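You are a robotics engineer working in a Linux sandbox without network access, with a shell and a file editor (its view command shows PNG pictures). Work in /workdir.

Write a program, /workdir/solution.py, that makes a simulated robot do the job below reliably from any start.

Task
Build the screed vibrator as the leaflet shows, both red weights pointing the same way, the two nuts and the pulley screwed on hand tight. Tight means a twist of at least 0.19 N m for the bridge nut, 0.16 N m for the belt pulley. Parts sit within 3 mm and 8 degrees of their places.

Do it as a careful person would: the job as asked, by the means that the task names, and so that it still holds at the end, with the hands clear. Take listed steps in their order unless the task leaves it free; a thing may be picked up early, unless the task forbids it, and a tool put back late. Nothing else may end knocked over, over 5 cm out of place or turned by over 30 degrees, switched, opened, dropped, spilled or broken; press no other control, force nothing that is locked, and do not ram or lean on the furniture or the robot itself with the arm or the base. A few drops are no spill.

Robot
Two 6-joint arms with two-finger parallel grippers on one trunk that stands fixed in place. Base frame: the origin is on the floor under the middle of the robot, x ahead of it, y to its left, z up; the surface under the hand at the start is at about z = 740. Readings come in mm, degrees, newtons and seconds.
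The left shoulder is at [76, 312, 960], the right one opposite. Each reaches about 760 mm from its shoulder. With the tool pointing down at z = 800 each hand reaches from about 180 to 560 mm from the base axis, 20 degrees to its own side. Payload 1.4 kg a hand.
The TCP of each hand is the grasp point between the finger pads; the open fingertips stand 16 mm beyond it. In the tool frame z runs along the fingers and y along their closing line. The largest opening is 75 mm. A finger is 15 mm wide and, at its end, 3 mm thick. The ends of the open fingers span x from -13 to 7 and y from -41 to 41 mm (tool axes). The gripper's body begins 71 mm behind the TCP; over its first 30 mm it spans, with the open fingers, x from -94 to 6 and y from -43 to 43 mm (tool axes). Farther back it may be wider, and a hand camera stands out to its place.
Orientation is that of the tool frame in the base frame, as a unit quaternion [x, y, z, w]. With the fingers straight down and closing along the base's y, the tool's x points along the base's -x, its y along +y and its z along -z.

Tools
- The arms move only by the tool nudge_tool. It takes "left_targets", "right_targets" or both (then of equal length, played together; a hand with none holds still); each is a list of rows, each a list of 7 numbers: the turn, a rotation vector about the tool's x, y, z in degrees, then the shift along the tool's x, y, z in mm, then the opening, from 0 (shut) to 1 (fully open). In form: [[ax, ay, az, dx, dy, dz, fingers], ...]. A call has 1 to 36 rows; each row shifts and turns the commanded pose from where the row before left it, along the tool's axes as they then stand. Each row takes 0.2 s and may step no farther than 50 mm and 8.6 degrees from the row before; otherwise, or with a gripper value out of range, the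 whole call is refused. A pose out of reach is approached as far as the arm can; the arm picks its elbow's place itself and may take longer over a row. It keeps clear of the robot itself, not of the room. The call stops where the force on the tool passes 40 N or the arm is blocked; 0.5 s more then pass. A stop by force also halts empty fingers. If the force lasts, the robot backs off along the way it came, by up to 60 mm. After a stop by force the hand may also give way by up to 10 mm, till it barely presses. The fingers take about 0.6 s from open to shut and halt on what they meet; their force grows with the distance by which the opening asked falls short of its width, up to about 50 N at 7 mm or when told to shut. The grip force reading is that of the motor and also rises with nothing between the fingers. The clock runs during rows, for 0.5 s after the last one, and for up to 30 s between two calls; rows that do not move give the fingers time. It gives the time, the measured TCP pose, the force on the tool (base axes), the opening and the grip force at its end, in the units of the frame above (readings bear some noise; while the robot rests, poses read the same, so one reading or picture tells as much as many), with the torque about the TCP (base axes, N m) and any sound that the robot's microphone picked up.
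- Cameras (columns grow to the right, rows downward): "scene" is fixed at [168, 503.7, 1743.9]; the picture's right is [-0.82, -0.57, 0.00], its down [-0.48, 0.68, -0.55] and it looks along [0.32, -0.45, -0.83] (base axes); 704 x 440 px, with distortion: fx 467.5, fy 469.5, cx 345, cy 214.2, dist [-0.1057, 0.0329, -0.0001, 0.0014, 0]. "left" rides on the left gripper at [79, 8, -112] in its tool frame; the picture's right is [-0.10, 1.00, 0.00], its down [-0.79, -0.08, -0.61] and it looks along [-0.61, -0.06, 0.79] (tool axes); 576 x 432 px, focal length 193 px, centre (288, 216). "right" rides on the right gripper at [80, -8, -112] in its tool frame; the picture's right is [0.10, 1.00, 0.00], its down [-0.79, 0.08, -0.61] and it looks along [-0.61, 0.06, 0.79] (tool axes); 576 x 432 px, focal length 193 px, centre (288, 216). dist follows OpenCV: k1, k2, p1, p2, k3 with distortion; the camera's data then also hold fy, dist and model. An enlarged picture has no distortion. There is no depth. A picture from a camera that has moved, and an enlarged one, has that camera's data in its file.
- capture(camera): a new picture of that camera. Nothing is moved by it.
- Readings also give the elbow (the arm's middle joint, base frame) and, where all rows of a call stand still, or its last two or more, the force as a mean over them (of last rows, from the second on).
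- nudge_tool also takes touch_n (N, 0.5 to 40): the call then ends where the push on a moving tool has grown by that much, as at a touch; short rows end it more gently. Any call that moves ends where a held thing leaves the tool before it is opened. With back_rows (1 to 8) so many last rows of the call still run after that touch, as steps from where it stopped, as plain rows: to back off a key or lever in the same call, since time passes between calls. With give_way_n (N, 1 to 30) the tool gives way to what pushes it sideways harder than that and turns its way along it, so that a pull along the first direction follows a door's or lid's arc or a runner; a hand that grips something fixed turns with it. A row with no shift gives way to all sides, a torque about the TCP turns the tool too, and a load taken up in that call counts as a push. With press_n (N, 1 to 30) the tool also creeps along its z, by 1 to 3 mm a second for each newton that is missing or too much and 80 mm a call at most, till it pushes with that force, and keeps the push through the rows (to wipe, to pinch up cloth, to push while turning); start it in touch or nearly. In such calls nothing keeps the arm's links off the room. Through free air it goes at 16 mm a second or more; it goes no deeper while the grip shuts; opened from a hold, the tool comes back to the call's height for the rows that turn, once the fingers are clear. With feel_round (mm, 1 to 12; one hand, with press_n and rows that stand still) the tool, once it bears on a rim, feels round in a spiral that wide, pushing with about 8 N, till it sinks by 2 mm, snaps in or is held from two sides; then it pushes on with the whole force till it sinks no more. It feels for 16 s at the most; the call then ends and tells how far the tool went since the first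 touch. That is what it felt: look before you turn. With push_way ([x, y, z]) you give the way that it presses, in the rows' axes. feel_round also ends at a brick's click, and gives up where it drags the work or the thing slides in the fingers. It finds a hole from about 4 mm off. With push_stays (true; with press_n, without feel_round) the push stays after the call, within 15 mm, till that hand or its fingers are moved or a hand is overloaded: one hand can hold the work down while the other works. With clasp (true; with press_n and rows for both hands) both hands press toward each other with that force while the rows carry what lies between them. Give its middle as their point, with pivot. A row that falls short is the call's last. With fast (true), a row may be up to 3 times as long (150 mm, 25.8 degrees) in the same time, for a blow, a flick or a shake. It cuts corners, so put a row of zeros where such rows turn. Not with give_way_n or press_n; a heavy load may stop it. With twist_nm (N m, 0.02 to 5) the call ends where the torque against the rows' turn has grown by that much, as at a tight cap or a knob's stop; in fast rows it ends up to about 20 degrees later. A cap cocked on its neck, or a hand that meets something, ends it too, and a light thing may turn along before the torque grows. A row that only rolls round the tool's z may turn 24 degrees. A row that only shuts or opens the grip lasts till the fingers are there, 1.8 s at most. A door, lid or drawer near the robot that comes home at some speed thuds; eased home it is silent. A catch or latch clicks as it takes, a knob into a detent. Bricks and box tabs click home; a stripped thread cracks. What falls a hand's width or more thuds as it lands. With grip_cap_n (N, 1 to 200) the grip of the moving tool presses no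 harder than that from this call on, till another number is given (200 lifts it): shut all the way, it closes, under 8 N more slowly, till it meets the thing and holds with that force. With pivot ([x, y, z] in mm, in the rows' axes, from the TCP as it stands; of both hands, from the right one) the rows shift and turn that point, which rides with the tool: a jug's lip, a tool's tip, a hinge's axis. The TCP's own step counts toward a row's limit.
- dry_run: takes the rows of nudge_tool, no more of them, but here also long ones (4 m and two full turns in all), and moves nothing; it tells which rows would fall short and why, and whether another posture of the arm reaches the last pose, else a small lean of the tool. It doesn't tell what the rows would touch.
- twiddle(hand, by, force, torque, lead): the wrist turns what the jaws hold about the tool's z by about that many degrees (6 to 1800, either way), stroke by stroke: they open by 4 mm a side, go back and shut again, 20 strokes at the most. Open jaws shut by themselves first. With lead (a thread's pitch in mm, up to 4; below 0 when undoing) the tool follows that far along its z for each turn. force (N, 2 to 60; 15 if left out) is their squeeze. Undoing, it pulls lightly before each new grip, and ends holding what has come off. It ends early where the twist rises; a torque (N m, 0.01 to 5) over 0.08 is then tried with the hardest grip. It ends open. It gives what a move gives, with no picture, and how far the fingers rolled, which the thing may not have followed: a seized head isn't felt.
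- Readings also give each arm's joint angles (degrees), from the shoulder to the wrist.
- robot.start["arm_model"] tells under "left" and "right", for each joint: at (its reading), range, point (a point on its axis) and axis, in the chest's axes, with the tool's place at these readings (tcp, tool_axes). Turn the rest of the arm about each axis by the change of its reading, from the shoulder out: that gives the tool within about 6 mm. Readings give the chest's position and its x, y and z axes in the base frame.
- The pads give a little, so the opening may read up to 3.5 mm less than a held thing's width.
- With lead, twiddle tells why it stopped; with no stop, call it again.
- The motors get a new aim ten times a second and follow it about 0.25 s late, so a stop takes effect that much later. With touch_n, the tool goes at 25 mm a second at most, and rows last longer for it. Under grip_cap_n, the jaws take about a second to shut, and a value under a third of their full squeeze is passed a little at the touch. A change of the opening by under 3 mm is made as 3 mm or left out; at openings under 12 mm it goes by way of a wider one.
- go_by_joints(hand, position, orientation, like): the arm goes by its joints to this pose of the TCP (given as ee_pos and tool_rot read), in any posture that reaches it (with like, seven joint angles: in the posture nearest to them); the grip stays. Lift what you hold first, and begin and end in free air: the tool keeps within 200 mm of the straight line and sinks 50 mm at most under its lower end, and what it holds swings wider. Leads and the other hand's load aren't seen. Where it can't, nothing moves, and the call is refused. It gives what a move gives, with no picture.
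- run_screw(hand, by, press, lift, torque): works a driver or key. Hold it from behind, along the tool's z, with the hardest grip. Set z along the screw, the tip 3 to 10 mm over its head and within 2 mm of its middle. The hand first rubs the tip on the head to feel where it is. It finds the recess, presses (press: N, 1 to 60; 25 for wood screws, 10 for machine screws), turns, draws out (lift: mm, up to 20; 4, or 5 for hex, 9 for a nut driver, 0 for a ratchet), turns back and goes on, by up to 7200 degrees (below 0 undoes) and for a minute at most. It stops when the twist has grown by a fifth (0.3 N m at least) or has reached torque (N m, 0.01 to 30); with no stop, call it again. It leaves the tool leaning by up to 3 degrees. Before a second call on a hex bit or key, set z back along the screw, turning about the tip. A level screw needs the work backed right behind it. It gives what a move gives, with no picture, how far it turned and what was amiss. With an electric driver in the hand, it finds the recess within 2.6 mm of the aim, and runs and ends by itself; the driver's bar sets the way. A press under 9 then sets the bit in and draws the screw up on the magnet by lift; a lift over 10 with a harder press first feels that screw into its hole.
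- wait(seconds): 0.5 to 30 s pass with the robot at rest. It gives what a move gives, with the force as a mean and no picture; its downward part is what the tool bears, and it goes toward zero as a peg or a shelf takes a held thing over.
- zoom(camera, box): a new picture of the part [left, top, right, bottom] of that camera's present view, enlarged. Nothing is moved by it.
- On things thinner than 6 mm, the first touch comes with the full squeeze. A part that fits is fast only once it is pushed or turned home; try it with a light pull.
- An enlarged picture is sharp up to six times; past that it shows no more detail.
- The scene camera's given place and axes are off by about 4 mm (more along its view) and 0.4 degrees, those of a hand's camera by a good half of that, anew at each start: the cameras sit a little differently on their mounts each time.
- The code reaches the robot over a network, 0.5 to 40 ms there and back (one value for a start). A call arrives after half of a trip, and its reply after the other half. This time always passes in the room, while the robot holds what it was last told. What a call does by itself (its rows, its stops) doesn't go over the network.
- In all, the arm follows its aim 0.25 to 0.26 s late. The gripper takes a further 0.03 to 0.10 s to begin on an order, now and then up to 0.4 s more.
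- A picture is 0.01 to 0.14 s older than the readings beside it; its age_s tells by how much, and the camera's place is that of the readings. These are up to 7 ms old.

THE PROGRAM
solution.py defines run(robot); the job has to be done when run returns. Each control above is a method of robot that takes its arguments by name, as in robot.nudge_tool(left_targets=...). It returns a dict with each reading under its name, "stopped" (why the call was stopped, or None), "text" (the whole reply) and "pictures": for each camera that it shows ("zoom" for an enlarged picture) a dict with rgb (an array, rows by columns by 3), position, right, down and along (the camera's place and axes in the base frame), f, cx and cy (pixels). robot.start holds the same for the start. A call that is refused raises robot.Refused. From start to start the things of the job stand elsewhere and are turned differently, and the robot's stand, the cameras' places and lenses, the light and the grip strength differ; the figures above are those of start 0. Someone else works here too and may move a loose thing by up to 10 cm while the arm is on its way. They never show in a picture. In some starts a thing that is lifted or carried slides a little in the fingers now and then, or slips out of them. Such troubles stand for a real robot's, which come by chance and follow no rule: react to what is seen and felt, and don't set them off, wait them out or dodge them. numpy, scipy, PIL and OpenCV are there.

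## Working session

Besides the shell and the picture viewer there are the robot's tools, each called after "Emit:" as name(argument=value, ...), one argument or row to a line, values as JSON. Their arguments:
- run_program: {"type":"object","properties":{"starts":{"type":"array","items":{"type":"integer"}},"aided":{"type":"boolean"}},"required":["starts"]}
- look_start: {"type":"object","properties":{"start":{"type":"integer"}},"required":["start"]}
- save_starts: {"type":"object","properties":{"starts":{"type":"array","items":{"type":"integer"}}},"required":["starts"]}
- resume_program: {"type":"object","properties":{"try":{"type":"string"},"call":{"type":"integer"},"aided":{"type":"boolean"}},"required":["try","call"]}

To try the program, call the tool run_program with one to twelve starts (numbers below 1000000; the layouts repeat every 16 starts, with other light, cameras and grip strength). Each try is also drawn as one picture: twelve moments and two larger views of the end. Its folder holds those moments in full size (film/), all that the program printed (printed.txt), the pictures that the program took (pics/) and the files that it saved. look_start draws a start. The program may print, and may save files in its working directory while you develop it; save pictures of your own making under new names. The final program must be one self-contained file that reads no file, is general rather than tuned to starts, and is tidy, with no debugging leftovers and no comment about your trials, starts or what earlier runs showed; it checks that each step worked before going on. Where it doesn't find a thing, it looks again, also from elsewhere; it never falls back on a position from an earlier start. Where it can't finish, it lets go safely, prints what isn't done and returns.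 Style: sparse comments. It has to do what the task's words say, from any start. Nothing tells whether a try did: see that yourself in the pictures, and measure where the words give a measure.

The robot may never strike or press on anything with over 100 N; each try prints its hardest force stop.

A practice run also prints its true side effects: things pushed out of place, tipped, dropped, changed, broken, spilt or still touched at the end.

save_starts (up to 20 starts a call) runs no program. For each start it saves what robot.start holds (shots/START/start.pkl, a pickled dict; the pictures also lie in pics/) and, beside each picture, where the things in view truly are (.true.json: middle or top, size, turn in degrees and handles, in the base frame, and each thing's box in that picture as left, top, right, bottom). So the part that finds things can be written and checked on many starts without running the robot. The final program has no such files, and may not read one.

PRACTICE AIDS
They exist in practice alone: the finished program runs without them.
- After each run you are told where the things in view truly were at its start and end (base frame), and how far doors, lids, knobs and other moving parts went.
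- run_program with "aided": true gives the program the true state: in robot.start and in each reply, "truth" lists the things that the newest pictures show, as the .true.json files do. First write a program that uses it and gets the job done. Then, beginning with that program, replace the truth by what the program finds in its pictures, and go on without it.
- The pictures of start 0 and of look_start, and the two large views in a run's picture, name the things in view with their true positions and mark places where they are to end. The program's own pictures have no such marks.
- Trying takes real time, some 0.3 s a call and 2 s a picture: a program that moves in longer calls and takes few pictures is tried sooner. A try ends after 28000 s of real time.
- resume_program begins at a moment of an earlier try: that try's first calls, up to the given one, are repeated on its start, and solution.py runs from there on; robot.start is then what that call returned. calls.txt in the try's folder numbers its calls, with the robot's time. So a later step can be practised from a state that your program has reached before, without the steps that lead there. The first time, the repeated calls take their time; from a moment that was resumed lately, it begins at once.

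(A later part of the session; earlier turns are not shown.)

```bash
cd /workdir; cat src/d_hand.py
```

```text
# ---------------------------------------------------------------- one arm

STIFFNESS = np.array([80, 80, 80, 10, 10, 10]) * 1000 * np.radians(1) ** 2    # N mm per square degree


class Hand:
    """An arm with its gripper and camera. Poses are true ones unless they are called readings."""

    def __init__(self, robot, name):
        self.robot, self.name, self.side = robot, name, SIDE[name]
        self.note(robot.start)
        self.command, self.jaws = self.reading, FULL_OPENING
        self.mount = inv(self.reading) @ View(robot.start["pictures"][name]).told
        self.eye, self.flange, self.offsets = self.mount, np.eye(4), np.zeros(6)
        self.fix = np.eye(4)      # what the last picture of the base adds to the model
        self.held = None
        self.parked = False

    def note(self, reply):
        n = self.name
        if n + "_ee_pos" in reply:
            self.reading = frame(Rotation.from_quat(reply[n + "_tool_rot"]).as_matrix(), reply[n + "_ee_pos"])
            self.opening = reply[n + "_opening"]
            self.force, self.torque = np.array(reply[n + "_ft_force"]), np.array(reply[n + "_torque"])

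    def model(self, joints):
        return forward(self.side, joints + self.offsets) @ self.flange

    def pose(self):
        return self.fix @ self.model(inverse(self.side, self.reading))

    def joints_for(self, T):
        return inverse(self.side, inv(self.fix) @ T @ inv(self.flange)) - self.offsets

    def reading_for(self, T):
        return forward(self.side, self.joints_for(T))

    def margin(self, T):
        return joint_margin(self.side, self.joints_for(T))

    def rows(self, readings):
        """Rows at the controller's resolution; the command follows them."""
        rows = []
        for target in readings:
            D = inv(self.command) @ target
            turn, step = rotvec(D).round(2), D[:3, 3].round(1)
            self.command = self.command @ frame(rot(turn), step)
            rows.append([float(v) for v in (*turn, *step, self.jaws / FULL_OPENING)])
        return rows

    def play(self, readings, **options):
        """Commands these readings row by row; tells why the arm stopped early, if it did."""
        self.parked = False
        path = [T for A, B in zip([self.command, *readings], readings) for T in between(A, B, 45, 8.3)]
        for i in range(0, len(path), 36):
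            before = self.command
            try:
                reply = self.robot.nudge_tool(**{self.name + "_targets": self.rows(path[i:i + 36])}, **options)
            except self.robot.Refused as refusal:
                self.command = before
                raise Trouble(f"a move was refused ({refusal})") from None
            self.note(reply)
            stopped = reply["stopped"] or ("out of reach" if "out of reach" in reply["text"] else None)
            if stopped:
                self.command = self.reading
                if "torque" not in stopped: log("stopped", self.name, stopped[:110])  #DBG
                if self.held and "left the tool" in stopped:
                    raise Trouble(f"the {self.held.kind.name} slipped out")
                return stopped
        return None

    def drive(self, postures, **options):
        return self.play([forward(self.side, q) for q in postures], **options)

    def jacobian(self, q, point):
        """How a point of the tool moves per degree of each joint."""
        return np.array([apply(self.fix @ self.model(q + e), point) - apply(self.fix @ self.model(q - e), point)
                         for e in np.eye(6) / 2]).T

    def leaning(self, q, point, force):
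        """The joints' command with which, standing at q, a point of the tool pushes with this force."""
        return q + self.jacobian(q, point).T @ force / STIFFNESS

    def push(self, point, force):
        start, end = inverse(self.side, self.command), self.leaning(inverse(self.side, self.reading), point, force)
        return self.drive([start + (end - start) * min(1, k / 4) for k in range(1, 7)])

    def slide(self, move, step=12.0, rest=0):
        """Moves by a displacement given in the room's axes, keeping the command's lead."""
        here = self.pose()
        lead = self.reading @ inv(self.command)
        path = [inv(lead) @ self.reading_for(T) for T in between(here, move @ here, step, 6)]
        return self.play(path + path[-1:] * rest)

    def lower(self, point, way, most, force):
        """Moves a point of the tool along a way till it is held back with about this force, or has gone that far."""
        J = self.jacobian(inverse(self.side, self.reading), point).T @ way
        give = J @ (J / STIFFNESS)
        start, sent, gone = apply(self.pose(), point), 0.0, 0.0
        while gone < most and sent - gone < force * give + 1.5:
            step = np.clip(2.5 * give, 3, 10)
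            if self.slide(shift(*(step * way)), 3.5):
                break
            sent, gone = sent + step, (apply(self.pose(), point) - start) @ way
        return gone

    def turn(self, centre, angle, rise=0.0, step=8.0, down=0.0, aside=0.0, **options):
        """Turns about the upright through the centre, pushing down and along the jaws' closing line."""
        n = int(np.ceil(abs(angle) / step))
        poses = [shift(z=rise * i / n) @ about(centre, rz(angle * i / n)) @ self.pose() for i in [*range(1, n + 1), n]]
        return self.drive([self.leaning(self.joints_for(T), PAD, aside * T[:3, 1] - down * UP) for T in poses], **options)

    def heading(self):
        return bearing_of(self.pose()[:, 1]) - 90

    def error(self, goal, point=(0, 0, 0)):
        """How far a point of the tool and the tool's axes are from where the goal has them."""
        here = self.pose()
        return apply(goal, point) - apply(here, point), rotvec(goal @ inv(here))

    def lead(self):
        return inverse(self.side, self.command) - inverse(self.side, self.reading)

    def swoop(self, joints, rise):
        """Comes down to a command always by the same path, which makes the joints' lag repeat."""
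        end, aside = forward(self.side, joints), rz(joints[0])[:, 1] * 0.35
        corners = [self.command, shift(*(rise * (UP + aside))) @ end, shift(z=rise / 2) @ end, end]
        return self.play([T for A, B, step in zip(corners, corners[1:], (14, 5, 4)) for T in between(A, B, step, 4)])

    def settle(self, goal, within=1.0, tries=5, step=12.0):
        for _ in range(tries):
            miss, turn = self.error(goal)
            if norm(miss) < within and norm(turn) < within:
                return True
            if self.slide(goal @ inv(self.pose()), step):
                return False
        return norm(self.error(goal)[0]) < 2 * within

    def swing(self, waypoints, rest=2):
        """Goes through joint waypoints."""
        path, q = [], inverse(self.side, self.command)
        for target in waypoints:
            for n in range(1, 400):
                leg = [forward(self.side, q + (target - q) * i / n) for i in range(n + 1)]
                steps = [inv(A) @ B for A, B in zip(leg, leg[1:])]
                if all(norm(D[:3, 3]) < 36 and np.trace(D[:3, :3]) > 1 + 2 * cos_sin(7.5)[0] for D in steps):
                    break
            path, q = path + leg[1:], target
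        return self.play(path + path[-1:] * rest)

    def set_jaws(self, width):
        self.jaws = float(np.clip(width, 0, FULL_OPENING))
        self.play([self.command] * 2)

    def grips(self, kind):
        return abs(self.opening - kind.width + 1) < 4

    def view_of(self, picture):
        view = View(picture)
        view.hand, view.joints = self, inverse(self.side, view.told @ inv(self.mount))
        view.blockers = [(gripper_hulls(self.opening), inv(self.eye))]
        if self.held:
            view.blockers.append((self.held.kind.shape, inv(self.eye) @ self.held.in_hand))
        return view

    def zoom(self, left, top, width):
        width = int(np.clip(width, 96, 576)) // 4 * 4
        left, top = int(np.clip(left, 0, 576 - width)), int(np.clip(top, 0, 432 - width * 3 // 4))
        reply = self.robot.zoom(camera=self.name, box=[left, top, left + width, top + width * 3 // 4])
        self.note(reply)
        return self.view_of(reply["pictures"]["zoom"])

    def look(self, point, radius):
        """A picture enlarged around a ball in the room."""
        X = apply(inv(self.pose() @ self.eye), point)
        u, v = (288, 216) + 193.4 * X[:2] / max(X[2], 20)
        width = np.clip(2.7 * 193.4 * radius * norm(X) / max(X[2], 20) ** 2, 96, 576)
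        return self.zoom(u - width / 2, v - width * 3 / 8, width)

    def camera(self, view):
        return self.fix @ self.model(view.joints) @ self.eye

    def find_fingers(self):
        """Places the camera relative to the fingertips."""
        view, start = self.zoom(180, 135, 216), inv(self.mount)
        view.blockers = []
        nudges = [np.zeros(3), *(3.5 * s * axis for axis in np.eye(3) for s in (-1, 1))]
        fit = max((view.refine(finger_edges(self.opening), start @ shift(*d), (0.1, 0.1, 0.1, 4, 4, 4),
                               (8, 6, 4, 3, 2, 1.5, 1, 1), prior=start) for d in nudges), key=lambda f: f.quality)
        log("fingers", self.name, fit.quality, (self.mount @ fit.pose)[:3, 3])  #DBG
        keep("fingers", view, finger_edges(self.opening), fit.pose)  #DBG
        if fit.quality > 0.5:
            self.eye = inv(fit.pose)
        return fit.quality > 0.5
```

```bash
cd /workdir; cat src/e_bench.py src/f_survey.py
```

```text
# ---------------------------------------------------------------- what is where

@dataclass(eq=False)
class Part:
    kind: Kind
    pose: np.ndarray
    state: str = "loose"         # loose, held, fitted, lost or fixture
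    in_hand: np.ndarray = None
    quality: float = 1.0         # of the fit that identified it

    def middle(self):
        return apply(self.pose, (*self.kind.middle, self.kind.height / 2))

    def boxes(self):
        return [(self.pose @ T, half, radius) for T, half, radius in self.kind.boxes]


ROBOT_BOXES = [box(130, 402, 700, 880, at=(52, 0)), drum(45, 860, 1800),
               *(drum(50, 860, 1010, (60, 300 * s)) for s in (-1, 1))]


def posture(side, swing, reach, height, tilt):
    """Joint angles with the TCP that far from the shoulder, at that height over the bench."""
    p = shoulder(side) * (1, 1, 0) + rz(swing) @ (reach, 0, NOMINAL_BENCH + height)
    return inverse(side, frame(tool_axes(swing, tilt), p))


def yellow(rgb):
    r, g, b = cv2.GaussianBlur(rgb, (0, 0), 1).astype(float).transpose(2, 0, 1) + 1
    return (b < 0.3 * r) & (g > 0.6 * r) & (g < 0.95 * r) & (r > 70)


class Bench:
    """Knows the base, the parts and the obstacles, and moves the hands among them."""

    def __init__(self, robot):
        self.robot = robot
        self.hands = [Hand(robot, name) for name in SIDE]
        self.base, self.level = None, NOMINAL_BENCH
        self.parts, self.clutter, self.sightings = [], [], []
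        self.ground = None    # lines around the bench top
        self.failures = []    # postures at which something went wrong

    def obstacles(self, without=(), robot=True):
        boxes = self.clutter + ROBOT_BOXES * robot
        for part in [self.base, *self.parts]:
            if part and part.state not in ("held", "lost") and part not in without:
                boxes += part.boxes()
        return Obstacles(boxes, self.level)

    def supports(self, points, margin):
        return (points[:, :2] @ self.ground[:, :2].T + self.ground[:, 2]).max(1) < -margin

    def height_to_clear(self, pose):
        """How far a thing at this pose has to rise to be above the studs and the shaft, if it is on the base."""
        x, y, z = apply(inv(self.base.pose), pose[:3, 3])
        return SHAFT_TOP + 20 - z if abs(x) < 30 and abs(y) < 95 else 0.0

    def screens(self, view, without=()):
        """The things that may hide others in this view."""
        into = inv(view.hand.camera(view))
        return [(p.kind.shape, into @ p.pose) for p in [self.base, *self.parts]
                if p and p.state not in ("held", "lost") and p not in without
                and view.covers(apply(into, p.middle() + 0.7 * p.kind.radius * np.r_[np.eye(3), -np.eye(3)])).any()]

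    # ---- calibration

    def calibrate(self):
        """Fits the joint offsets and the base's pose to all sightings of the base."""
        yaw0, origin = bearing_of(self.base.pose[:, 0]), self.base.pose[:3, 3].copy()
        spread = np.tile([2.5] * 6 + [0.25] * 3 + [0.8] * 3, 2)

        def adopt(x):
            self.base.pose, self.level = frame(rz(yaw0 + x[3]), origin + x[:3]), origin[2] + x[2]
            for hand, v in zip(self.hands, x[4:].reshape(2, 12)):
                hand.offsets, hand.flange, hand.fix = v[:6], frame(rot(v[6:9]), v[9:]), np.eye(4)

        def misses(x):
            adopt(x)
            out = [x[4:] / spread, [(self.level - NOMINAL_BENCH) / 4]]
            for hand, joints, seen in self.sightings:
                E = inv(self.base.pose) @ hand.model(joints) @ hand.eye @ seen
                out += [np.degrees([E[2, 1], E[0, 2], E[1, 0]]) / 0.2, E[:3, 3] / 1.2]
            return np.concatenate(out)

        x = np.r_[np.zeros(4), np.ravel([np.r_[h.offsets, rotvec(h.flange), h.flange[:3, 3]] for h in self.hands])]
        fit = least_squares(misses, x, loss="soft_l1", f_scale=2.0, max_nfev=25, ftol=1e-4, x_scale="jac")
        adopt(fit.x)
        log("cal", len(self.sightings), self.base.pose[:3, 3], bearing_of(self.base.pose[:, 0]), fit.fun[25:].std())  #DBG

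    def spot_base(self):
        """The biggest yellow patch on the bench."""
        best, cell = (5000.0, None), 4.0
        x, y = np.meshgrid(np.arange(-100, 900, cell), np.arange(-900, 900, cell))
        ground = np.dstack([x, y, np.full(x.shape, NOMINAL_BENCH + 12)])
        near = np.hypot(x - 60, abs(y) - 300) < 680
        for swing, tilt in ((-15, 28), (25, 28), (-15, 12), (25, 12), (60, 20)):
            for hand in self.hands:
                hand.swing([posture(hand.side, swing * hand.side, 290, 330, tilt)])
                view = hand.zoom(0, 0, 576)
                X = apply(inv(hand.camera(view)), ground)
                mask = (view.sample(view.pixels(X), yellow(view.rgb).astype(np.uint8)) > 0) & view.covers(X) & near
                mask = cv2.morphologyEx(mask.astype(np.uint8), cv2.MORPH_CLOSE, np.ones((5, 5)))
                count, labels = cv2.connectedComponents(mask)
                for label in range(1, count):
                    if (labels == label).sum() * cell ** 2 > best[0]:
                        best = (labels == label).sum() * cell ** 2, ground[labels == label].mean(0)
                self.park(hand)
            log("yellow", swing, tilt, best)  #DBG
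            if best[0] > 14000:
                break
        if best[1] is None:
            raise Trouble("the base plate is not in sight")
        return best[1] * (1, 1, 0) + NOMINAL_BENCH * UP

    def viewpoint(self, hand, point, turn, tilt, roll, height):
        """Joints that bring the point into the free part of the picture, or None."""
        radial = bearing_of(point - shoulder(hand.side))
        for more in range(0, 46, 5):
            R = tool_axes(radial + turn * (1 - more / 60), tilt + more) @ rx(roll)
            ray = R @ (-0.26, 0, 0.97)
            eye = R @ hand.eye[:3, 3]
            if ray[2] > -0.35:
                break
            T = frame(R, point - eye + ray * (height + eye[2]) / ray[2])
            far = norm((T[:3, 3] - shoulder(hand.side))[:2]) > 215
            if hand.margin(T) > 4 and far and Obstacles(ROBOT_BOXES, 0).clearance(apply(T, BODY_CLOUD)) > 30:
                return hand.joints_for(T)
        return None

    def sight_base(self, hand, radius, turns, lifts):
        view = hand.look(self.base.pose[:3, 3] + 35 * UP, 105 + radius / 2)
        guess = inv(hand.camera(view)) @ self.base.pose
        fit = view.locate(BASE, guess, radius, (6, 6, 10, 30, 30, 30), turns, lifts, cell=2.2, count=4)
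        log("base", hand.name, fit.quality, fit.seen)  #DBG
        keep("base", view, BASE.shape, fit.pose)  #DBG
        if fit.quality < 0.58 or fit.seen < 0.5:
            return False
        if not self.sightings:
            T = hand.camera(view) @ fit.pose
            if T[:2, 0] @ T[:2, 3] < 0:
                fit.pose, T = fit.pose @ spin(180), T @ spin(180)
            self.base.pose = frame(rz(bearing_of(T[:, 0])), T[:3, 3])
        self.sightings.append((hand, view.joints, fit.pose))
        self.calibrate()
        return True

    def get_bearings(self):
        for hand in self.hands:
            hand.set_jaws(FULL_OPENING)
        self.base = Part(BASE, shift(*self.spot_base()), "fixture")
        views = [(0, 15, 0, 210), (35, 15, 0, 190), (-35, 15, 0, 190), (0, -5, 0, 190), (0, 38, 0, 180),
                 (15, 20, 22, 230), (-15, 20, -22, 230), (0, 10, 0, 280)]
        for hand in sorted(self.hands, key=lambda h: norm(shoulder(h.side) - self.base.pose[:3, 3])):
            good, knows_fingers = 0, False
            for spec in views:
                joints = self.viewpoint(hand, self.base.pose[:3, 3], *spec)
                if joints is None:
                    continue
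                hand.swing([joints], rest=3)
                knows_fingers = knows_fingers or hand.find_fingers()
                turns = range(0, 180, 5) if not self.sightings else range(-8, 9, 4) if good < 2 else (-2, 2)
                good += self.sight_base(hand, 90 if good == 0 else 35, turns, (-24, -12, 0, 12, 24) if good < 2 else (-8, 0, 8))
                if good == 7:
                    break
            self.park(hand)
        if len(self.sightings) < 3:
            raise Trouble("the base plate could not be measured")

    # ---- moving about

    def cloud(self, hand):
        points = gripper_cloud(hand.opening)
        return np.vstack([points, apply(hand.held.in_hand, hand.held.kind.surface)]) if hand.held else points

    def raised(self, hand, joints, rise):
        """The posture with the tool higher up, drawn in or tilted as far as the joints need it."""
        T = forward(hand.side, joints)
        inward = -rz(joints[0])[:, 0]
        for back in range(0, 80, 5):
            q = inverse(hand.side, shift(*(rise * UP + back * inward)) @ T)
            if q[2] > 28 or rise == 0:
                break
        q[3] = min(q[3], 84)
        return q

    def travel(self, hand, joints, rest=2):
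        """Goes to a posture over the lowest route that is clear."""
        for other in self.hands:
            if other is not hand:
                self.park(other)
        self.route(hand, joints, rest)

    def route(self, hand, joints, rest):
        obstacles, cloud = self.obstacles(), self.cloud(hand)
        start = inverse(hand.side, hand.reading)

        def gap(q):
            points = apply(hand.model(q), cloud)
            return min(obstacles.clearance(points), points[:, 2].min() - self.level)

        def slack(waypoints):
            worst = np.inf
            for a, b in zip([start, *waypoints], waypoints):
                n = int(max(abs(b - a)[:3].max() / 2.5, abs(b - a).max() / 6)) + 1
                for i in range(1, n + 1):
                    q = a + (b - a) * i / n
                    wanted = min(28, *(g - 2 + 0.5 * abs(q - end).max() for end, g in ends))
                    worst = min(worst, gap(q) - wanted)
                    if worst < best[0]:
                        return worst
            return worst

        ends, best = [(q, gap(q)) for q in (start, joints)], (-np.inf, None)
        heights = [hand.model(q)[2, 3] - self.level for q in (start, joints)]
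        for level in (0, 90, 130, 175, 220, 270):
            waypoints = [self.raised(hand, q, level - h) for q, h in zip((start, joints), heights) if level > h + 5] + [joints]
            best = max(best, (slack(waypoints), waypoints), key=lambda b: b[0])
            if best[0] >= 0:
                break
        if best[0] < -14:
            raise Trouble("there is no clear way for the arm")
        if hand.swing(best[1], rest):
            raise Trouble("the arm was stopped on its way")

    def park(self, hand):
        if not hand.parked:
            joints = posture(hand.side, 75 * hand.side, 260, 320, 15)
            self.route(hand, joints, 0)
            hand.parked = True


# ---------------------------------------------------------------- finding the parts

CELL = 6.0
FARTHEST = 770.0


def round_kernel(size):
    return cv2.getStructuringElement(cv2.MORPH_ELLIPSE, (size, size))


class Colours:
    """Where a picture shows the wood of the bench, and how much redder than that it is."""

    def __init__(self, rgb):
        c = np.log(cv2.GaussianBlur(rgb, (0, 0), 1.0).astype(np.float32) + 6)
        red, blue, light = c[..., 0] - c[..., 1], c[..., 2] - c[..., 1], c[..., 1]
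        likely = (red > 0.07) & (red < 0.5) & (blue < -0.22) & (blue > -0.75) & (light > 3.9)
        enough = likely.mean() > 0.04
        self.red, blue, light = (v - (np.median(v[likely]) if enough else 9) for v in (red, blue, light))
        woody = (abs(self.red) < 0.075) & (abs(blue) < 0.2) & (light > -0.6) & (light < 0.45)
        woody = cv2.morphologyEx(woody.astype(np.uint8), cv2.MORPH_OPEN, np.ones((3, 3)))
        _, labels, stats, _ = cv2.connectedComponentsWithStats(woody, connectivity=4)
        self.wood = (stats[:, cv2.CC_STAT_AREA] > 0.015 * woody.size)[labels] & (woody > 0)

    def suit(self, kind, mask):
        filled = mask & ~self.wood
        if filled.sum() < (0.2 if kind.name in ("shaft", "block") else 0.35) * max(mask.sum(), 20):
            return False
        return ((self.red[filled] > 0.3).mean() > 0.45) == (kind is WEIGHT)


class Survey:
    """Finds the loose things and the clutter as what is not bare wood."""

    def __init__(self, bench):
        self.bench = bench
        self.grid = np.stack(np.meshgrid(np.arange(-250, 1000, CELL), np.arange(-1200, 1200, CELL), 0), -1)[:, :, 0]
        self.reach = np.hypot(self.grid[..., 0] - 60, abs(self.grid[..., 1]) - 300)
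        self.seen, self.bare = (np.zeros(self.reach.shape, bool) for _ in range(2))
        self.bulk = 41    # pixels; narrower things are split off the big patches

    def missing(self):
        there = [part.kind.name for part in self.bench.parts if part.state != "lost"]
        return [name for name, count in PARTS_LIST.items() if there.count(name) < count]

    def sweep(self, stations):
        bench = self.bench
        for hand in bench.hands:
            for swing, reach, height, tilt in stations:
                joints = posture(hand.side, swing * hand.side, reach, height, tilt)
                if norm((shoulder(hand.side) + rz(joints[0]) @ (reach + 90, 0, 0) - bench.base.pose[:3, 3])[:2]) < 640:
                    self.visit(hand, joints)

    def everything(self):
        for turn, self.bulk in ((0, 41), (18, 81), (-12, 61), (8, 101)):
            stations = [(swing + turn, *rest) for i, swing in enumerate((-38, 0, 38, 76))
                        for rest in ((260, 255, -3), (430, 275, 16))[::-1 if i % 2 else 1]]
            self.sweep(stations)
            self.map_clutter()
            if not self.missing():
                return
        raise Trouble("not found: " + ", ".join(self.missing()))

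    def search(self, hand):
        """Looks for the lost parts, first around where they were."""
        bench = self.bench
        for part in bench.parts:
            for turn, tilt, height, self.bulk in ((0, 10, 190, 61), (35, 10, 230, 101), (-35, 10, 230, 81), (0, 0, 280, 41)):
                if part.state != "lost" or part.kind.name not in self.missing():
                    break
                place = (*part.middle()[:2], bench.level)
                for looker in sorted(bench.hands, key=lambda h: h is not hand):
                    joints = bench.viewpoint(looker, np.array(place), turn, tilt, 0, height)
                    if joints is not None and self.visit(looker, joints):
                        break
        if self.missing():
            self.everything()

    def visit(self, hand, joints):
        hand.fix, hand.jaws = np.eye(4), FULL_OPENING
        try:
            self.bench.travel(hand, joints, rest=3)
        except Trouble:
            return False
        self.look_around(hand)
        return True

    def look_around(self, hand):
        view, bench = hand.zoom(108, 0, 360), self.bench
        camera, colours = hand.camera(view), Colours(view.rgb)
        fingers = view.silhouette(view.blockers, 4)
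        X = apply(inv(camera), self.grid + bench.level * UP)
        uv = view.pixels(X)
        seen = view.covers(X) & (view.sample(uv, fingers.astype(np.uint8)) == 0) & (X[..., 2] < 800)
        self.seen |= seen
        self.bare |= seen & (view.sample(uv, colours.wood.astype(np.uint8)) > 0)
        for part in bench.parts:
            mask = view.silhouette([(part.kind.shape, inv(camera) @ part.pose)]) & ~fingers
            if part.state == "loose" and mask.sum() > 200 and colours.wood[mask].mean() > 0.9:
                part.state = "lost"
        tried = []
        while spots := [s for s in self.blobs(view, colours, fingers) if all(norm(s[0] - uv) > 8 for uv in tried)]:
            tried.append(spots[0][0])
            self.identify(hand, view, colours, *spots[0])
        keep_mask("around", view, colours, bench, tried)  #DBG

    def on_level(self, view, uv, height):
        camera = view.hand.camera(view)
        rays = np.c_[(np.atleast_2d(uv) - view.centre) / view.f, np.ones(np.size(uv) // 2)] @ camera[:3, :3].T
        return camera[:3, 3] + rays * (self.bench.level + height - camera[2, 3]) / np.minimum(rays[:, 2:], -0.01)

    def blobs(self, view, colours, fingers):
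        """Middle (pixel) and radius (mm) of the patches that no known thing explains, biggest first."""
        odd = (~colours.wood | fingers) & ~view.silhouette(self.bench.screens(view), 6)
        _, labels, stats, _ = cv2.connectedComponentsWithStats(odd.astype(np.uint8))
        big = (odd & (stats[:, cv2.CC_STAT_AREA] > 20000)[labels]).astype(np.uint8)
        bulk = cv2.dilate(cv2.erode(big, round_kernel(self.bulk)), round_kernel(self.bulk + 12))
        odd &= ~fingers & (bulk == 0)
        count, labels = cv2.connectedComponents(cv2.morphologyEx(odd.astype(np.uint8), cv2.MORPH_OPEN, np.ones((4, 4))))
        found, eye = [], view.hand.camera(view)[:3, 3]
        for label in range(1, count):
            uv = np.argwhere(labels == label)[:, ::-1].astype(float)
            ground = self.on_level(view, uv[::3], 10)[:, :2]
            middle = ground.mean(0)
            radius = np.linalg.norm(ground - middle, axis=1).max()
            inside = uv.min() > 2 and (view.size - uv.max(0)).min() > 3
            within = min(norm(middle - shoulder(side)[:2]) for side in (-1, 1)) < FARTHEST + radius
            steep = norm(middle - eye[:2]) < 1.4 * (eye[2] - self.bench.level)
            if len(uv) > 50 and 8 < radius < 150 and inside and within and steep:
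                found.append((len(uv), uv.mean(0), radius))
        return [hit[1:] for hit in sorted(found, key=lambda hit: -hit[0])]

    def identify(self, hand, wide, colours, uv, radius):
        bench = self.bench
        view = hand.look(self.on_level(wide, uv, 10)[0], max(radius + 22, 70))
        into, others, best = inv(hand.camera(view)), bench.screens(view), (0.0, None, None)
        for kind in (BEARING, SHAFT, LYING_SHAFT, WEIGHT, SPACER, BRIDGE, NUT, PULLEY, BLOCK):
            if radius < 0.25 * kind.radius:
                continue
            spot = self.on_level(wide, uv, kind.height * 0.6)[0] * (1, 1, 0) + bench.level * UP
            slack = min(radius, 50) + 0.3 * max(kind.radius, kind.height)
            turns = np.arange(0, kind.period or 1, min(10, 300 / kind.radius))
            fit = view.locate(kind, into @ shift(*spot) @ inv(shift(*kind.middle)), slack, (0.8, 0.8, 8, 12, 12, 4), turns,
                              (-4, 4), max(1.0, slack / 35), others)
            if fit.quality > best[0] and fit.seen > 0.5 and colours.suit(kind, wide.silhouette([(kind.shape, fit.pose)])):
                best = fit.quality, kind, fit.pose
            log("   try", kind.name, fit.quality, fit.seen)  #DBG
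        quality, kind, pose = best
        log("blob", self.on_level(wide, uv, 10)[0], radius, kind and kind.name, quality)  #DBG
        if kind: keep("blob", view, kind.shape, pose, others)  #DBG
        if kind and quality > kind.sure:
            self.enter(Part(kind, self.grounded(upright(inv(into) @ pose)), quality=quality))

    def grounded(self, pose):
        return shift(z=self.bench.level - pose[2, 3]) @ pose

    def enter(self, new):
        """Takes a sighting for the part that it most likely is, else for a new one."""
        def away(part):
            return norm((part.middle() - new.middle())[:2])

        for part in self.bench.parts:
            if part.state == "loose" and part.kind.name != new.kind.name and away(part) < 24:
                if part.quality > new.quality:
                    return
                part.state = "lost"
        mates = [part for part in self.bench.parts if part.kind.name == new.kind.name]
        loose = [part for part in mates if part.state == "loose"]
        choice = [part for part in loose if away(part) < 35] or [part for part in mates if part.state == "lost"]
        if not choice and len(mates) < PARTS_LIST.get(new.kind.name, 1):
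            self.bench.parts.append(new)
        elif choice := choice or [part for part in loose if part.quality < new.quality - 0.15]:
            part = min(choice, key=away)
            part.kind, part.pose, part.state, part.quality = new.kind, new.pose, "loose", new.quality

    def map_clutter(self):
        """What hides the bench from every side counts as a tall obstacle."""
        bench = self.bench
        _, labels, stats, _ = cv2.connectedComponentsWithStats(self.bare.astype(np.uint8))
        top = labels == 1 + stats[1:, cv2.CC_STAT_AREA].argmax()
        bench.ground, bench.clutter = ConvexHull(self.grid[top][:, :2]).equations, []
        hidden = self.seen & ~self.bare & (self.reach < FARTHEST + 100) & (self.reach > 300)
        hidden[hidden] = bench.supports(self.grid[hidden], 0)
        hidden[hidden] = bench.obstacles().gaps(self.grid[hidden] + (bench.level + 5) * UP).min(0) > 12
        count, labels, stats, _ = cv2.connectedComponentsWithStats(cv2.erode(hidden.astype(np.uint8), np.ones((3, 3))))
        for label in range(1, count):
            if stats[label, cv2.CC_STAT_AREA] * CELL ** 2 > 2500:
                cells = self.grid[labels == label][:, :2]
                rows = cells[:, 1] // (3 * CELL)
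                for strip in (cells[rows == row] for row in np.unique(rows)):
                    half = np.ptp(strip, axis=0) / 2 + 1.5 * CELL
                    bench.clutter.append(box(*half, bench.level, bench.level + 240, CELL, (strip.min(0) + strip.max(0)) / 2))
        log("clutter", len(bench.clutter))  #DBG
```

```bash
cd /workdir; cat src/g_plan.py; cat dev/t10.py dev/off.py dev/m6.py
```

```text
# ---------------------------------------------------------------- choosing grips

BEST_RATE = 15.6
STEEPEST_FIT = 36
PRESS_JAWS = 28.0
RELEASE_GAP = 4.5


def grip_on(kind, turn, tilt):
    """The tool's pose in the part's axes."""
    R = tool_axes(turn, tilt)
    p = (*kind.grip_at, 0) - R @ PAD
    return frame(R, (*p[:2], kind.tip - (TIP_CORNERS @ R[2]).min()))


def lowest_tip(R):
    heights = TIP_CORNERS @ R[2]
    return TIP_CORNERS[heights < heights.min() + 1].mean(0)


def touching(R, point):
    return frame(R, point - R @ lowest_tip(R))


def hover_over(kind):
    return max(45.0, kind.height - kind.tip + 16)


def screwing_jaws(kind):
    return min(kind.width + 22, FULL_OPENING)


def steps_to(height):
    return tuple(np.linspace(0, height, int(height / 22) + 2))


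@dataclass
class Plan:
    score: float
    hand: Hand
    grip: np.ndarray
    gap: float = 0.0         # beside each finger before the grip
    goal: np.ndarray = None
    final: bool = False      # the goal is the part's place in the machine
    stroke: float = 0.0      # how far the hand can turn it there


def best_of(plans):
    return max(filter(None, plans), key=lambda plan: plan.score, default=None)


class Planner:
    """Rates hand poses for one part among the things as they lie now."""

    def __init__(self, bench, part):
        self.bench, self.part, self.kind = bench, part, part.kind
        self.others, self.rated = bench.obstacles([part]), {}

    def rate(self, hand, T, opening, rises):
        """Higher is better; None if the hand cannot move along the upright line there."""
        key = hand.name, opening, rises, (T[:3] * (50, 50, 50, 1)).round().astype(int).tobytes()
        if key not in self.rated:
            self.rated[key] = None
            joints = [hand.joints_for(shift(z=rise) @ T) for rise in (rises[0], rises[-1])]
            margin = min(joint_margin(hand.side, q) for q in joints)
            if margin < 0:
                return None
            cloud = apply(T, gripper_cloud(opening))
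            room = cloud[ABOVE_TIPS, 2].min() - self.bench.level - 3
            for rise in rises:
                room = min(room, self.others.clearance(cloud + rise * UP, 14))
                if room < 2.5:
                    return None
            failed = sum(who is hand and abs(q - joints[0]).max() < 14 for who, q in self.bench.failures)
            self.rated[key] = (min(room, 12) - 0.5 * max(0, 7 - room) + 0.3 * min(margin, 12)
                               - 0.02 * abs(joints[0][4:]).sum() - 5 * failed)
        return self.rated[key]

    def turns(self):
        return self.kind.grip_turns or range(0, 360, 10)

    def grips(self, steepest=90):
        own = Obstacles(self.kind.boxes, 0)
        for turn, tilt in product(self.turns(), self.kind.tilts):
            grip = grip_on(self.kind, turn, tilt)
            if tilt <= steepest and own.clearance(apply(grip, BODY_CLOUD)) > 4:
                yield grip, -0.08 * abs(tilt - 20) - 0.3 * max(0, tilt - 29)

    def picking(self, hand, grip, pose):
        """Score and gap beside each finger for taking the part from that pose, or None."""
        rises = (0, 14, max(hover_over(self.kind), self.bench.height_to_clear(pose)))
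        for gap, cost in ((7.0, 0), (4.0, 3)):
            score = self.rate(hand, pose @ grip, min(self.kind.width + 2 * gap, FULL_OPENING), rises)
            if score is not None:
                return score - cost, gap
        return None

    def placing(self, hand, grip, goals, rises):
        """Score and goal for the best of the goals, or None."""
        rated = [(self.rate(hand, goal @ grip, self.kind.width + 2 * RELEASE_GAP, rises), goal) for goal in goals]
        return max((r for r in rated if r[0] is not None), key=lambda r: r[0], default=None)

    def starts(self):
        return [Plan(found[0] + merit, hand, grip, gap=found[1]) for hand in self.bench.hands
                for grip, merit in self.grips() if (found := self.picking(hand, grip, self.part.pose))]

    def finishes(self, goals, height, final=True):
        return [Plan(found[0] + merit, hand, grip, goal=found[1], final=final) for hand in self.bench.hands
                for grip, merit in self.grips(STEEPEST_FIT) if (found := self.placing(hand, grip, goals, steps_to(height)))]

    def standing(self):
        """Finishes that stand the lying shaft up on the bench."""
        spots = [self.spots([side])[:1] for side in SIDE.values()]
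        goals = [frame(rz(yaw), spot) @ inv(LAID_DOWN) for spot in sum(spots, []) for yaw in range(0, 360, 15)]
        return self.finishes(goals, 62, final=False)

    def screwing(self, seat, height):
        """Finishes from which the hand can turn the part by a long stroke, clockwise."""
        kind, plans = self.kind, []
        for hand, tilt in product(self.bench.hands, (15, 22, 29, 36)):
            headings = bearing_of(seat - shoulder(hand.side)) + np.arange(120, -121, -5)
            scores = [self.rate(hand, shift(*seat) @ grip_on(kind, heading, tilt), screwing_jaws(kind), steps_to(height))
                      for heading in headings]
            windows = [(min(scores[i:i + n]) + stroke / 6 - 20, headings[i], stroke) for stroke in range(60, 121, kind.period or 30)
                       for n in [stroke // 5 + 1] for i in range(len(scores) - n + 1) if None not in scores[i:i + n]]
            if windows:
                score, heading, stroke = max(windows)
                plans += [Plan(score - 0.15 * abs(tilt - 22), hand, grip_on(kind, turn, tilt), 0, frame(rz(heading - turn), seat),
                               True, stroke) for turn in self.turns()]
        return [plan for plan in plans if plan.stroke == max(p.stroke for p in plans)]

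    def from_pose(self, pose, finishes):
        """The best of these finishes that can begin at the pose."""
        best = None
        for plan in sorted(finishes, key=lambda p: -p.score):
            if best and plan.score + BEST_RATE < best.score:
                break
            if found := self.picking(plan.hand, plan.grip, pose):
                best = best_of([best, replace(plan, score=plan.score + found[0], gap=found[1])])
        return best

    def to_pose(self, pose, starts):
        """The best of these starts that can end at the pose on the bench, or at one that looks the same."""
        best, goals = None, [pose @ spin(turn) for turn in range(0, 360, self.kind.period or 10)]
        for plan in sorted(starts, key=lambda p: -p.score):
            if best and plan.score + BEST_RATE < best.score + 1:
                break
            if found := self.placing(plan.hand, plan.grip, goals, (0, hover_over(self.kind))):
                best = best_of([best, replace(plan, score=plan.score + found[0], goal=found[1])])
        return best

    def spots(self, sides, shun=None):
        """Free places on the bench, those first that suit the arms on these sides."""
        grid = np.array(list(product(range(140, 640, 25), range(-700, 701, 25), [self.bench.level + 10])))
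        room = self.others.gaps(grid).min(0) - self.kind.radius
        reach = np.array([np.linalg.norm((grid - shoulder(side))[:, :2], axis=1) for side in sides])
        cost = abs(reach - 370).max(0) + 0.1 * np.linalg.norm(grid - self.part.middle(), axis=1) - 2 * np.minimum(room, 55)
        usable = (room > 18) & self.bench.supports(grid, self.kind.radius + 50)
        if shun is not None:
            usable &= np.linalg.norm(grid - shun, axis=1) > 150 + self.kind.radius
        return [grid[i] - 10 * UP for i in np.argsort(cost) if usable[i]]

    def poses_at(self, spot):
        return [frame(rz(yaw), spot) @ inv(shift(*self.kind.middle)) for yaw in range(0, self.kind.period or 1, 15)]

    def detour(self, starts, finishes):
        """The first leg of a way over the bench, which changes the hand or the part's heading."""
        best = None
        for n, spot in enumerate(self.spots({best_of(plans).hand.side for plans in (starts, finishes)})[:60:2]):
            for pose in self.poses_at(spot):
                second = self.from_pose(pose, finishes)
                first = second and self.to_pose(pose, starts)
                best = best_of([best, first and replace(first, score=first.score + second.score)])
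            if best and n >= 3:
                break
        return best

    def aside(self, starts, shun=None):
        """A way to any free place."""
        for spot in self.spots([best_of(starts).hand.side], shun)[:60:2]:
            if plan := best_of(self.to_pose(pose, starts) for pose in self.poses_at(spot)):
                return plan
        return None

    def pressing(self, point, height, force):
        """A hand pose, in place of the grip, with both fingertips on either side of the point."""
        plans = []
        for hand, heading, tilt in product(self.bench.hands, range(0, 360, 10), (13, 20, 27, 34)):
            T = touching(tool_axes(heading, tilt), point)
            score = self.rate(hand, T, PRESS_JAWS, steps_to(height))
            if score is not None:
                q = hand.joints_for(T)
                margin = joint_margin(hand.side, hand.leaning(q, lowest_tip(T[:3, :3]), -force * UP))
                plans.append(Plan(score - 0.2 * abs(tilt - 18) - 0.1 * abs(q[4]) + min(margin - 3, 0), hand, T))
        return best_of(plans)

    def dragging(self):
        """A straight pull with the shut fingers on top of the part, to a place nearer by or with more room."""
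        kind, pose, middle = self.kind, self.part.pose, self.part.middle()
        body, moves = apply(pose, kind.surface), []
        least = min(self.others.clearance(body) - 1, 8)
        for way in np.c_[arc(1, 0, 345, 24), np.zeros(24)]:
            for length in range(10, 141, 10):
                room = self.others.clearance(body + length * way, 45)
                if room < least or not self.bench.supports((middle + length * way)[None], kind.radius + 40)[0]:
                    break
                reach = min(norm((middle + length * way - shoulder(side))[:2]) for side in SIDE.values())
                if length >= 40:
                    moves.append((room - 0.4 * max(0, reach - 590) - 0.4 * max(0, 260 - reach) - 0.08 * length, length, way))
        for _, length, way in sorted(moves, key=lambda move: -move[0])[:60]:
            contact, plans = middle + kind.height / 2 * UP - 0.38 * kind.width * way, []
            for hand, turn, (tilt, roll) in product(self.bench.hands, (0, -20, 20), DRAG_STANCES):
                T = touching(tool_axes(bearing_of(middle - shoulder(hand.side)) + turn, tilt, roll), contact)
                scores = [self.rate(hand, shift(*(length * part * way)) @ T, 0, (0, 35)) for part in (0, 0.33, 0.67, 1)]
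                if None not in scores:
                    plans.append(Plan(min(scores) - 0.1 * tilt, hand, inv(pose) @ T, goal=shift(*(length * way)) @ pose))
            if plans:
                return best_of(plans)
        return None


DRAG_STANCES = ((15, 0), (30, 0), (42, 0), (48, 90), (48, -90), (55, 90), (55, -90), (60, 90), (60, -90))


from off import *
RUN={s:(sorted(glob.glob(f'/workdir/runs/04[45]_start{s}/s1.pkl'))[-1]) for s in range(16)}
def tilt(g): return round(180-lean_of(g))
if __name__=='__main__':
  for s in range(16):
    b=restore(None,RUN[s]); B=b.base.pose; b.parts=[p for p in b.parts if p.kind is BLOCK]
    b.parts+=[Part(BEARING,B@shift(z=18.8),'fitted'),Part(SHAFT,B@shift(z=19),'fitted')]
    out=''
    for lev in (37,68):
        P=Planner(b,Part(WEIGHT,np.eye(4)))
        sc=[best_of(P.finishes([B@shift(z=lev)@spin(y)],121-lev+20)) for y in range(0,360,10)]
        out+=' '+''.join('.' if p is None else str(int(np.clip(p.score/2,0,9))) for p in sc)
    P=Planner(b,Part(BRIDGE,np.eye(4))); f=P.finishes([B@shift(z=90)@spin(y) for y in (90,270)],55); p=best_of(f)
    out+=f' bridge {len(f)} '+(f'{p.score:.1f} t{tilt(p.grip)}' if p else '')
    b.parts+=[Part(BRIDGE,B@shift(z=90)@spin(90),'fitted')]
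    for k,at,h in ((NUT,(0,72,104.5),35),(NUT,(0,-72,104.5),35),(PULLEY,(0,0,109.5),35)):
        P=Planner(b,Part(k,np.eye(4))); p=best_of(P.screwing(apply(B,at),h)); out+=f' | {p.hand.name[0]} {p.stroke} t{tilt(p.grip)} {p.score:.1f}' if p else ' | none'
        if k is NUT: b.parts.append(Part(NUT,B@shift(*at),'fitted'))
    print(f'{s:2}',B[:2,3].round(),round(bearing_of(B[:,0])),out)
import sys;sys.path.insert(0,'/workdir/dev')
from lib import *
from PIL import Image
_c={}
def calls(run):
    if run not in _c: _c[run]=pickle.load(open(f'/workdir/runs/{run}/log.pkl','rb'))
    return _c[run]
def pic(run,i):
    """picture of the i-th (0-based) logged call"""
    p=list(calls(run)[i][2]['pictures'].values())[0]
    for f in sorted(glob.glob(f'/workdir/runs/{run}/pics/*.json')):
        if 'true' in f: continue
        d=json.load(open(f))
        if np.allclose(d['position'],p['position']) and abs(d['f']-p['f'])<.01 and abs(d['cx']-p['cx'])<.01 and abs(d.get('age_s',0)-p.get('age_s',0))<1e-4:
            d['rgb']=np.array(Image.open(f[:-5]+'.png').convert('RGB')); return d
def view_at(b,run,i):
    n,k,d=calls(run)[i]; h=[h for h in b.hands if h.name==k['camera']][0]; h.note(d); return h,h.view_of(pic(run,i))
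def run(robot):
    robot=Rec(robot); QUIET.update(['cal','base','yellow','fingers','orient','grip error','sight','aim','held','   try','blob'])
    try:
        b=Bench(robot); b.get_bearings(); dump(b,'s0'); sv=Survey(b); t=time.process_time()
        try: sv.everything()
        finally:
            keep_map(sv); dump(b,'s1'); pickle.dump((sv.seen,sv.bare),open('sv.pkl','wb'))
            print('base',b.base.pose[:3,3],len(CALLS),round(time.process_time()-t),round(time.time()-T0),[sum(s[0] is h for s in b.sightings) for h in b.hands])
            print(*[f'{p.kind.name[:3]}({p.middle()[0]:.0f},{p.middle()[1]:.0f}){p.quality:.2f}{"" if p.state=="loose" else p.state}' for p in b.parts])
    finally: savelog()
```

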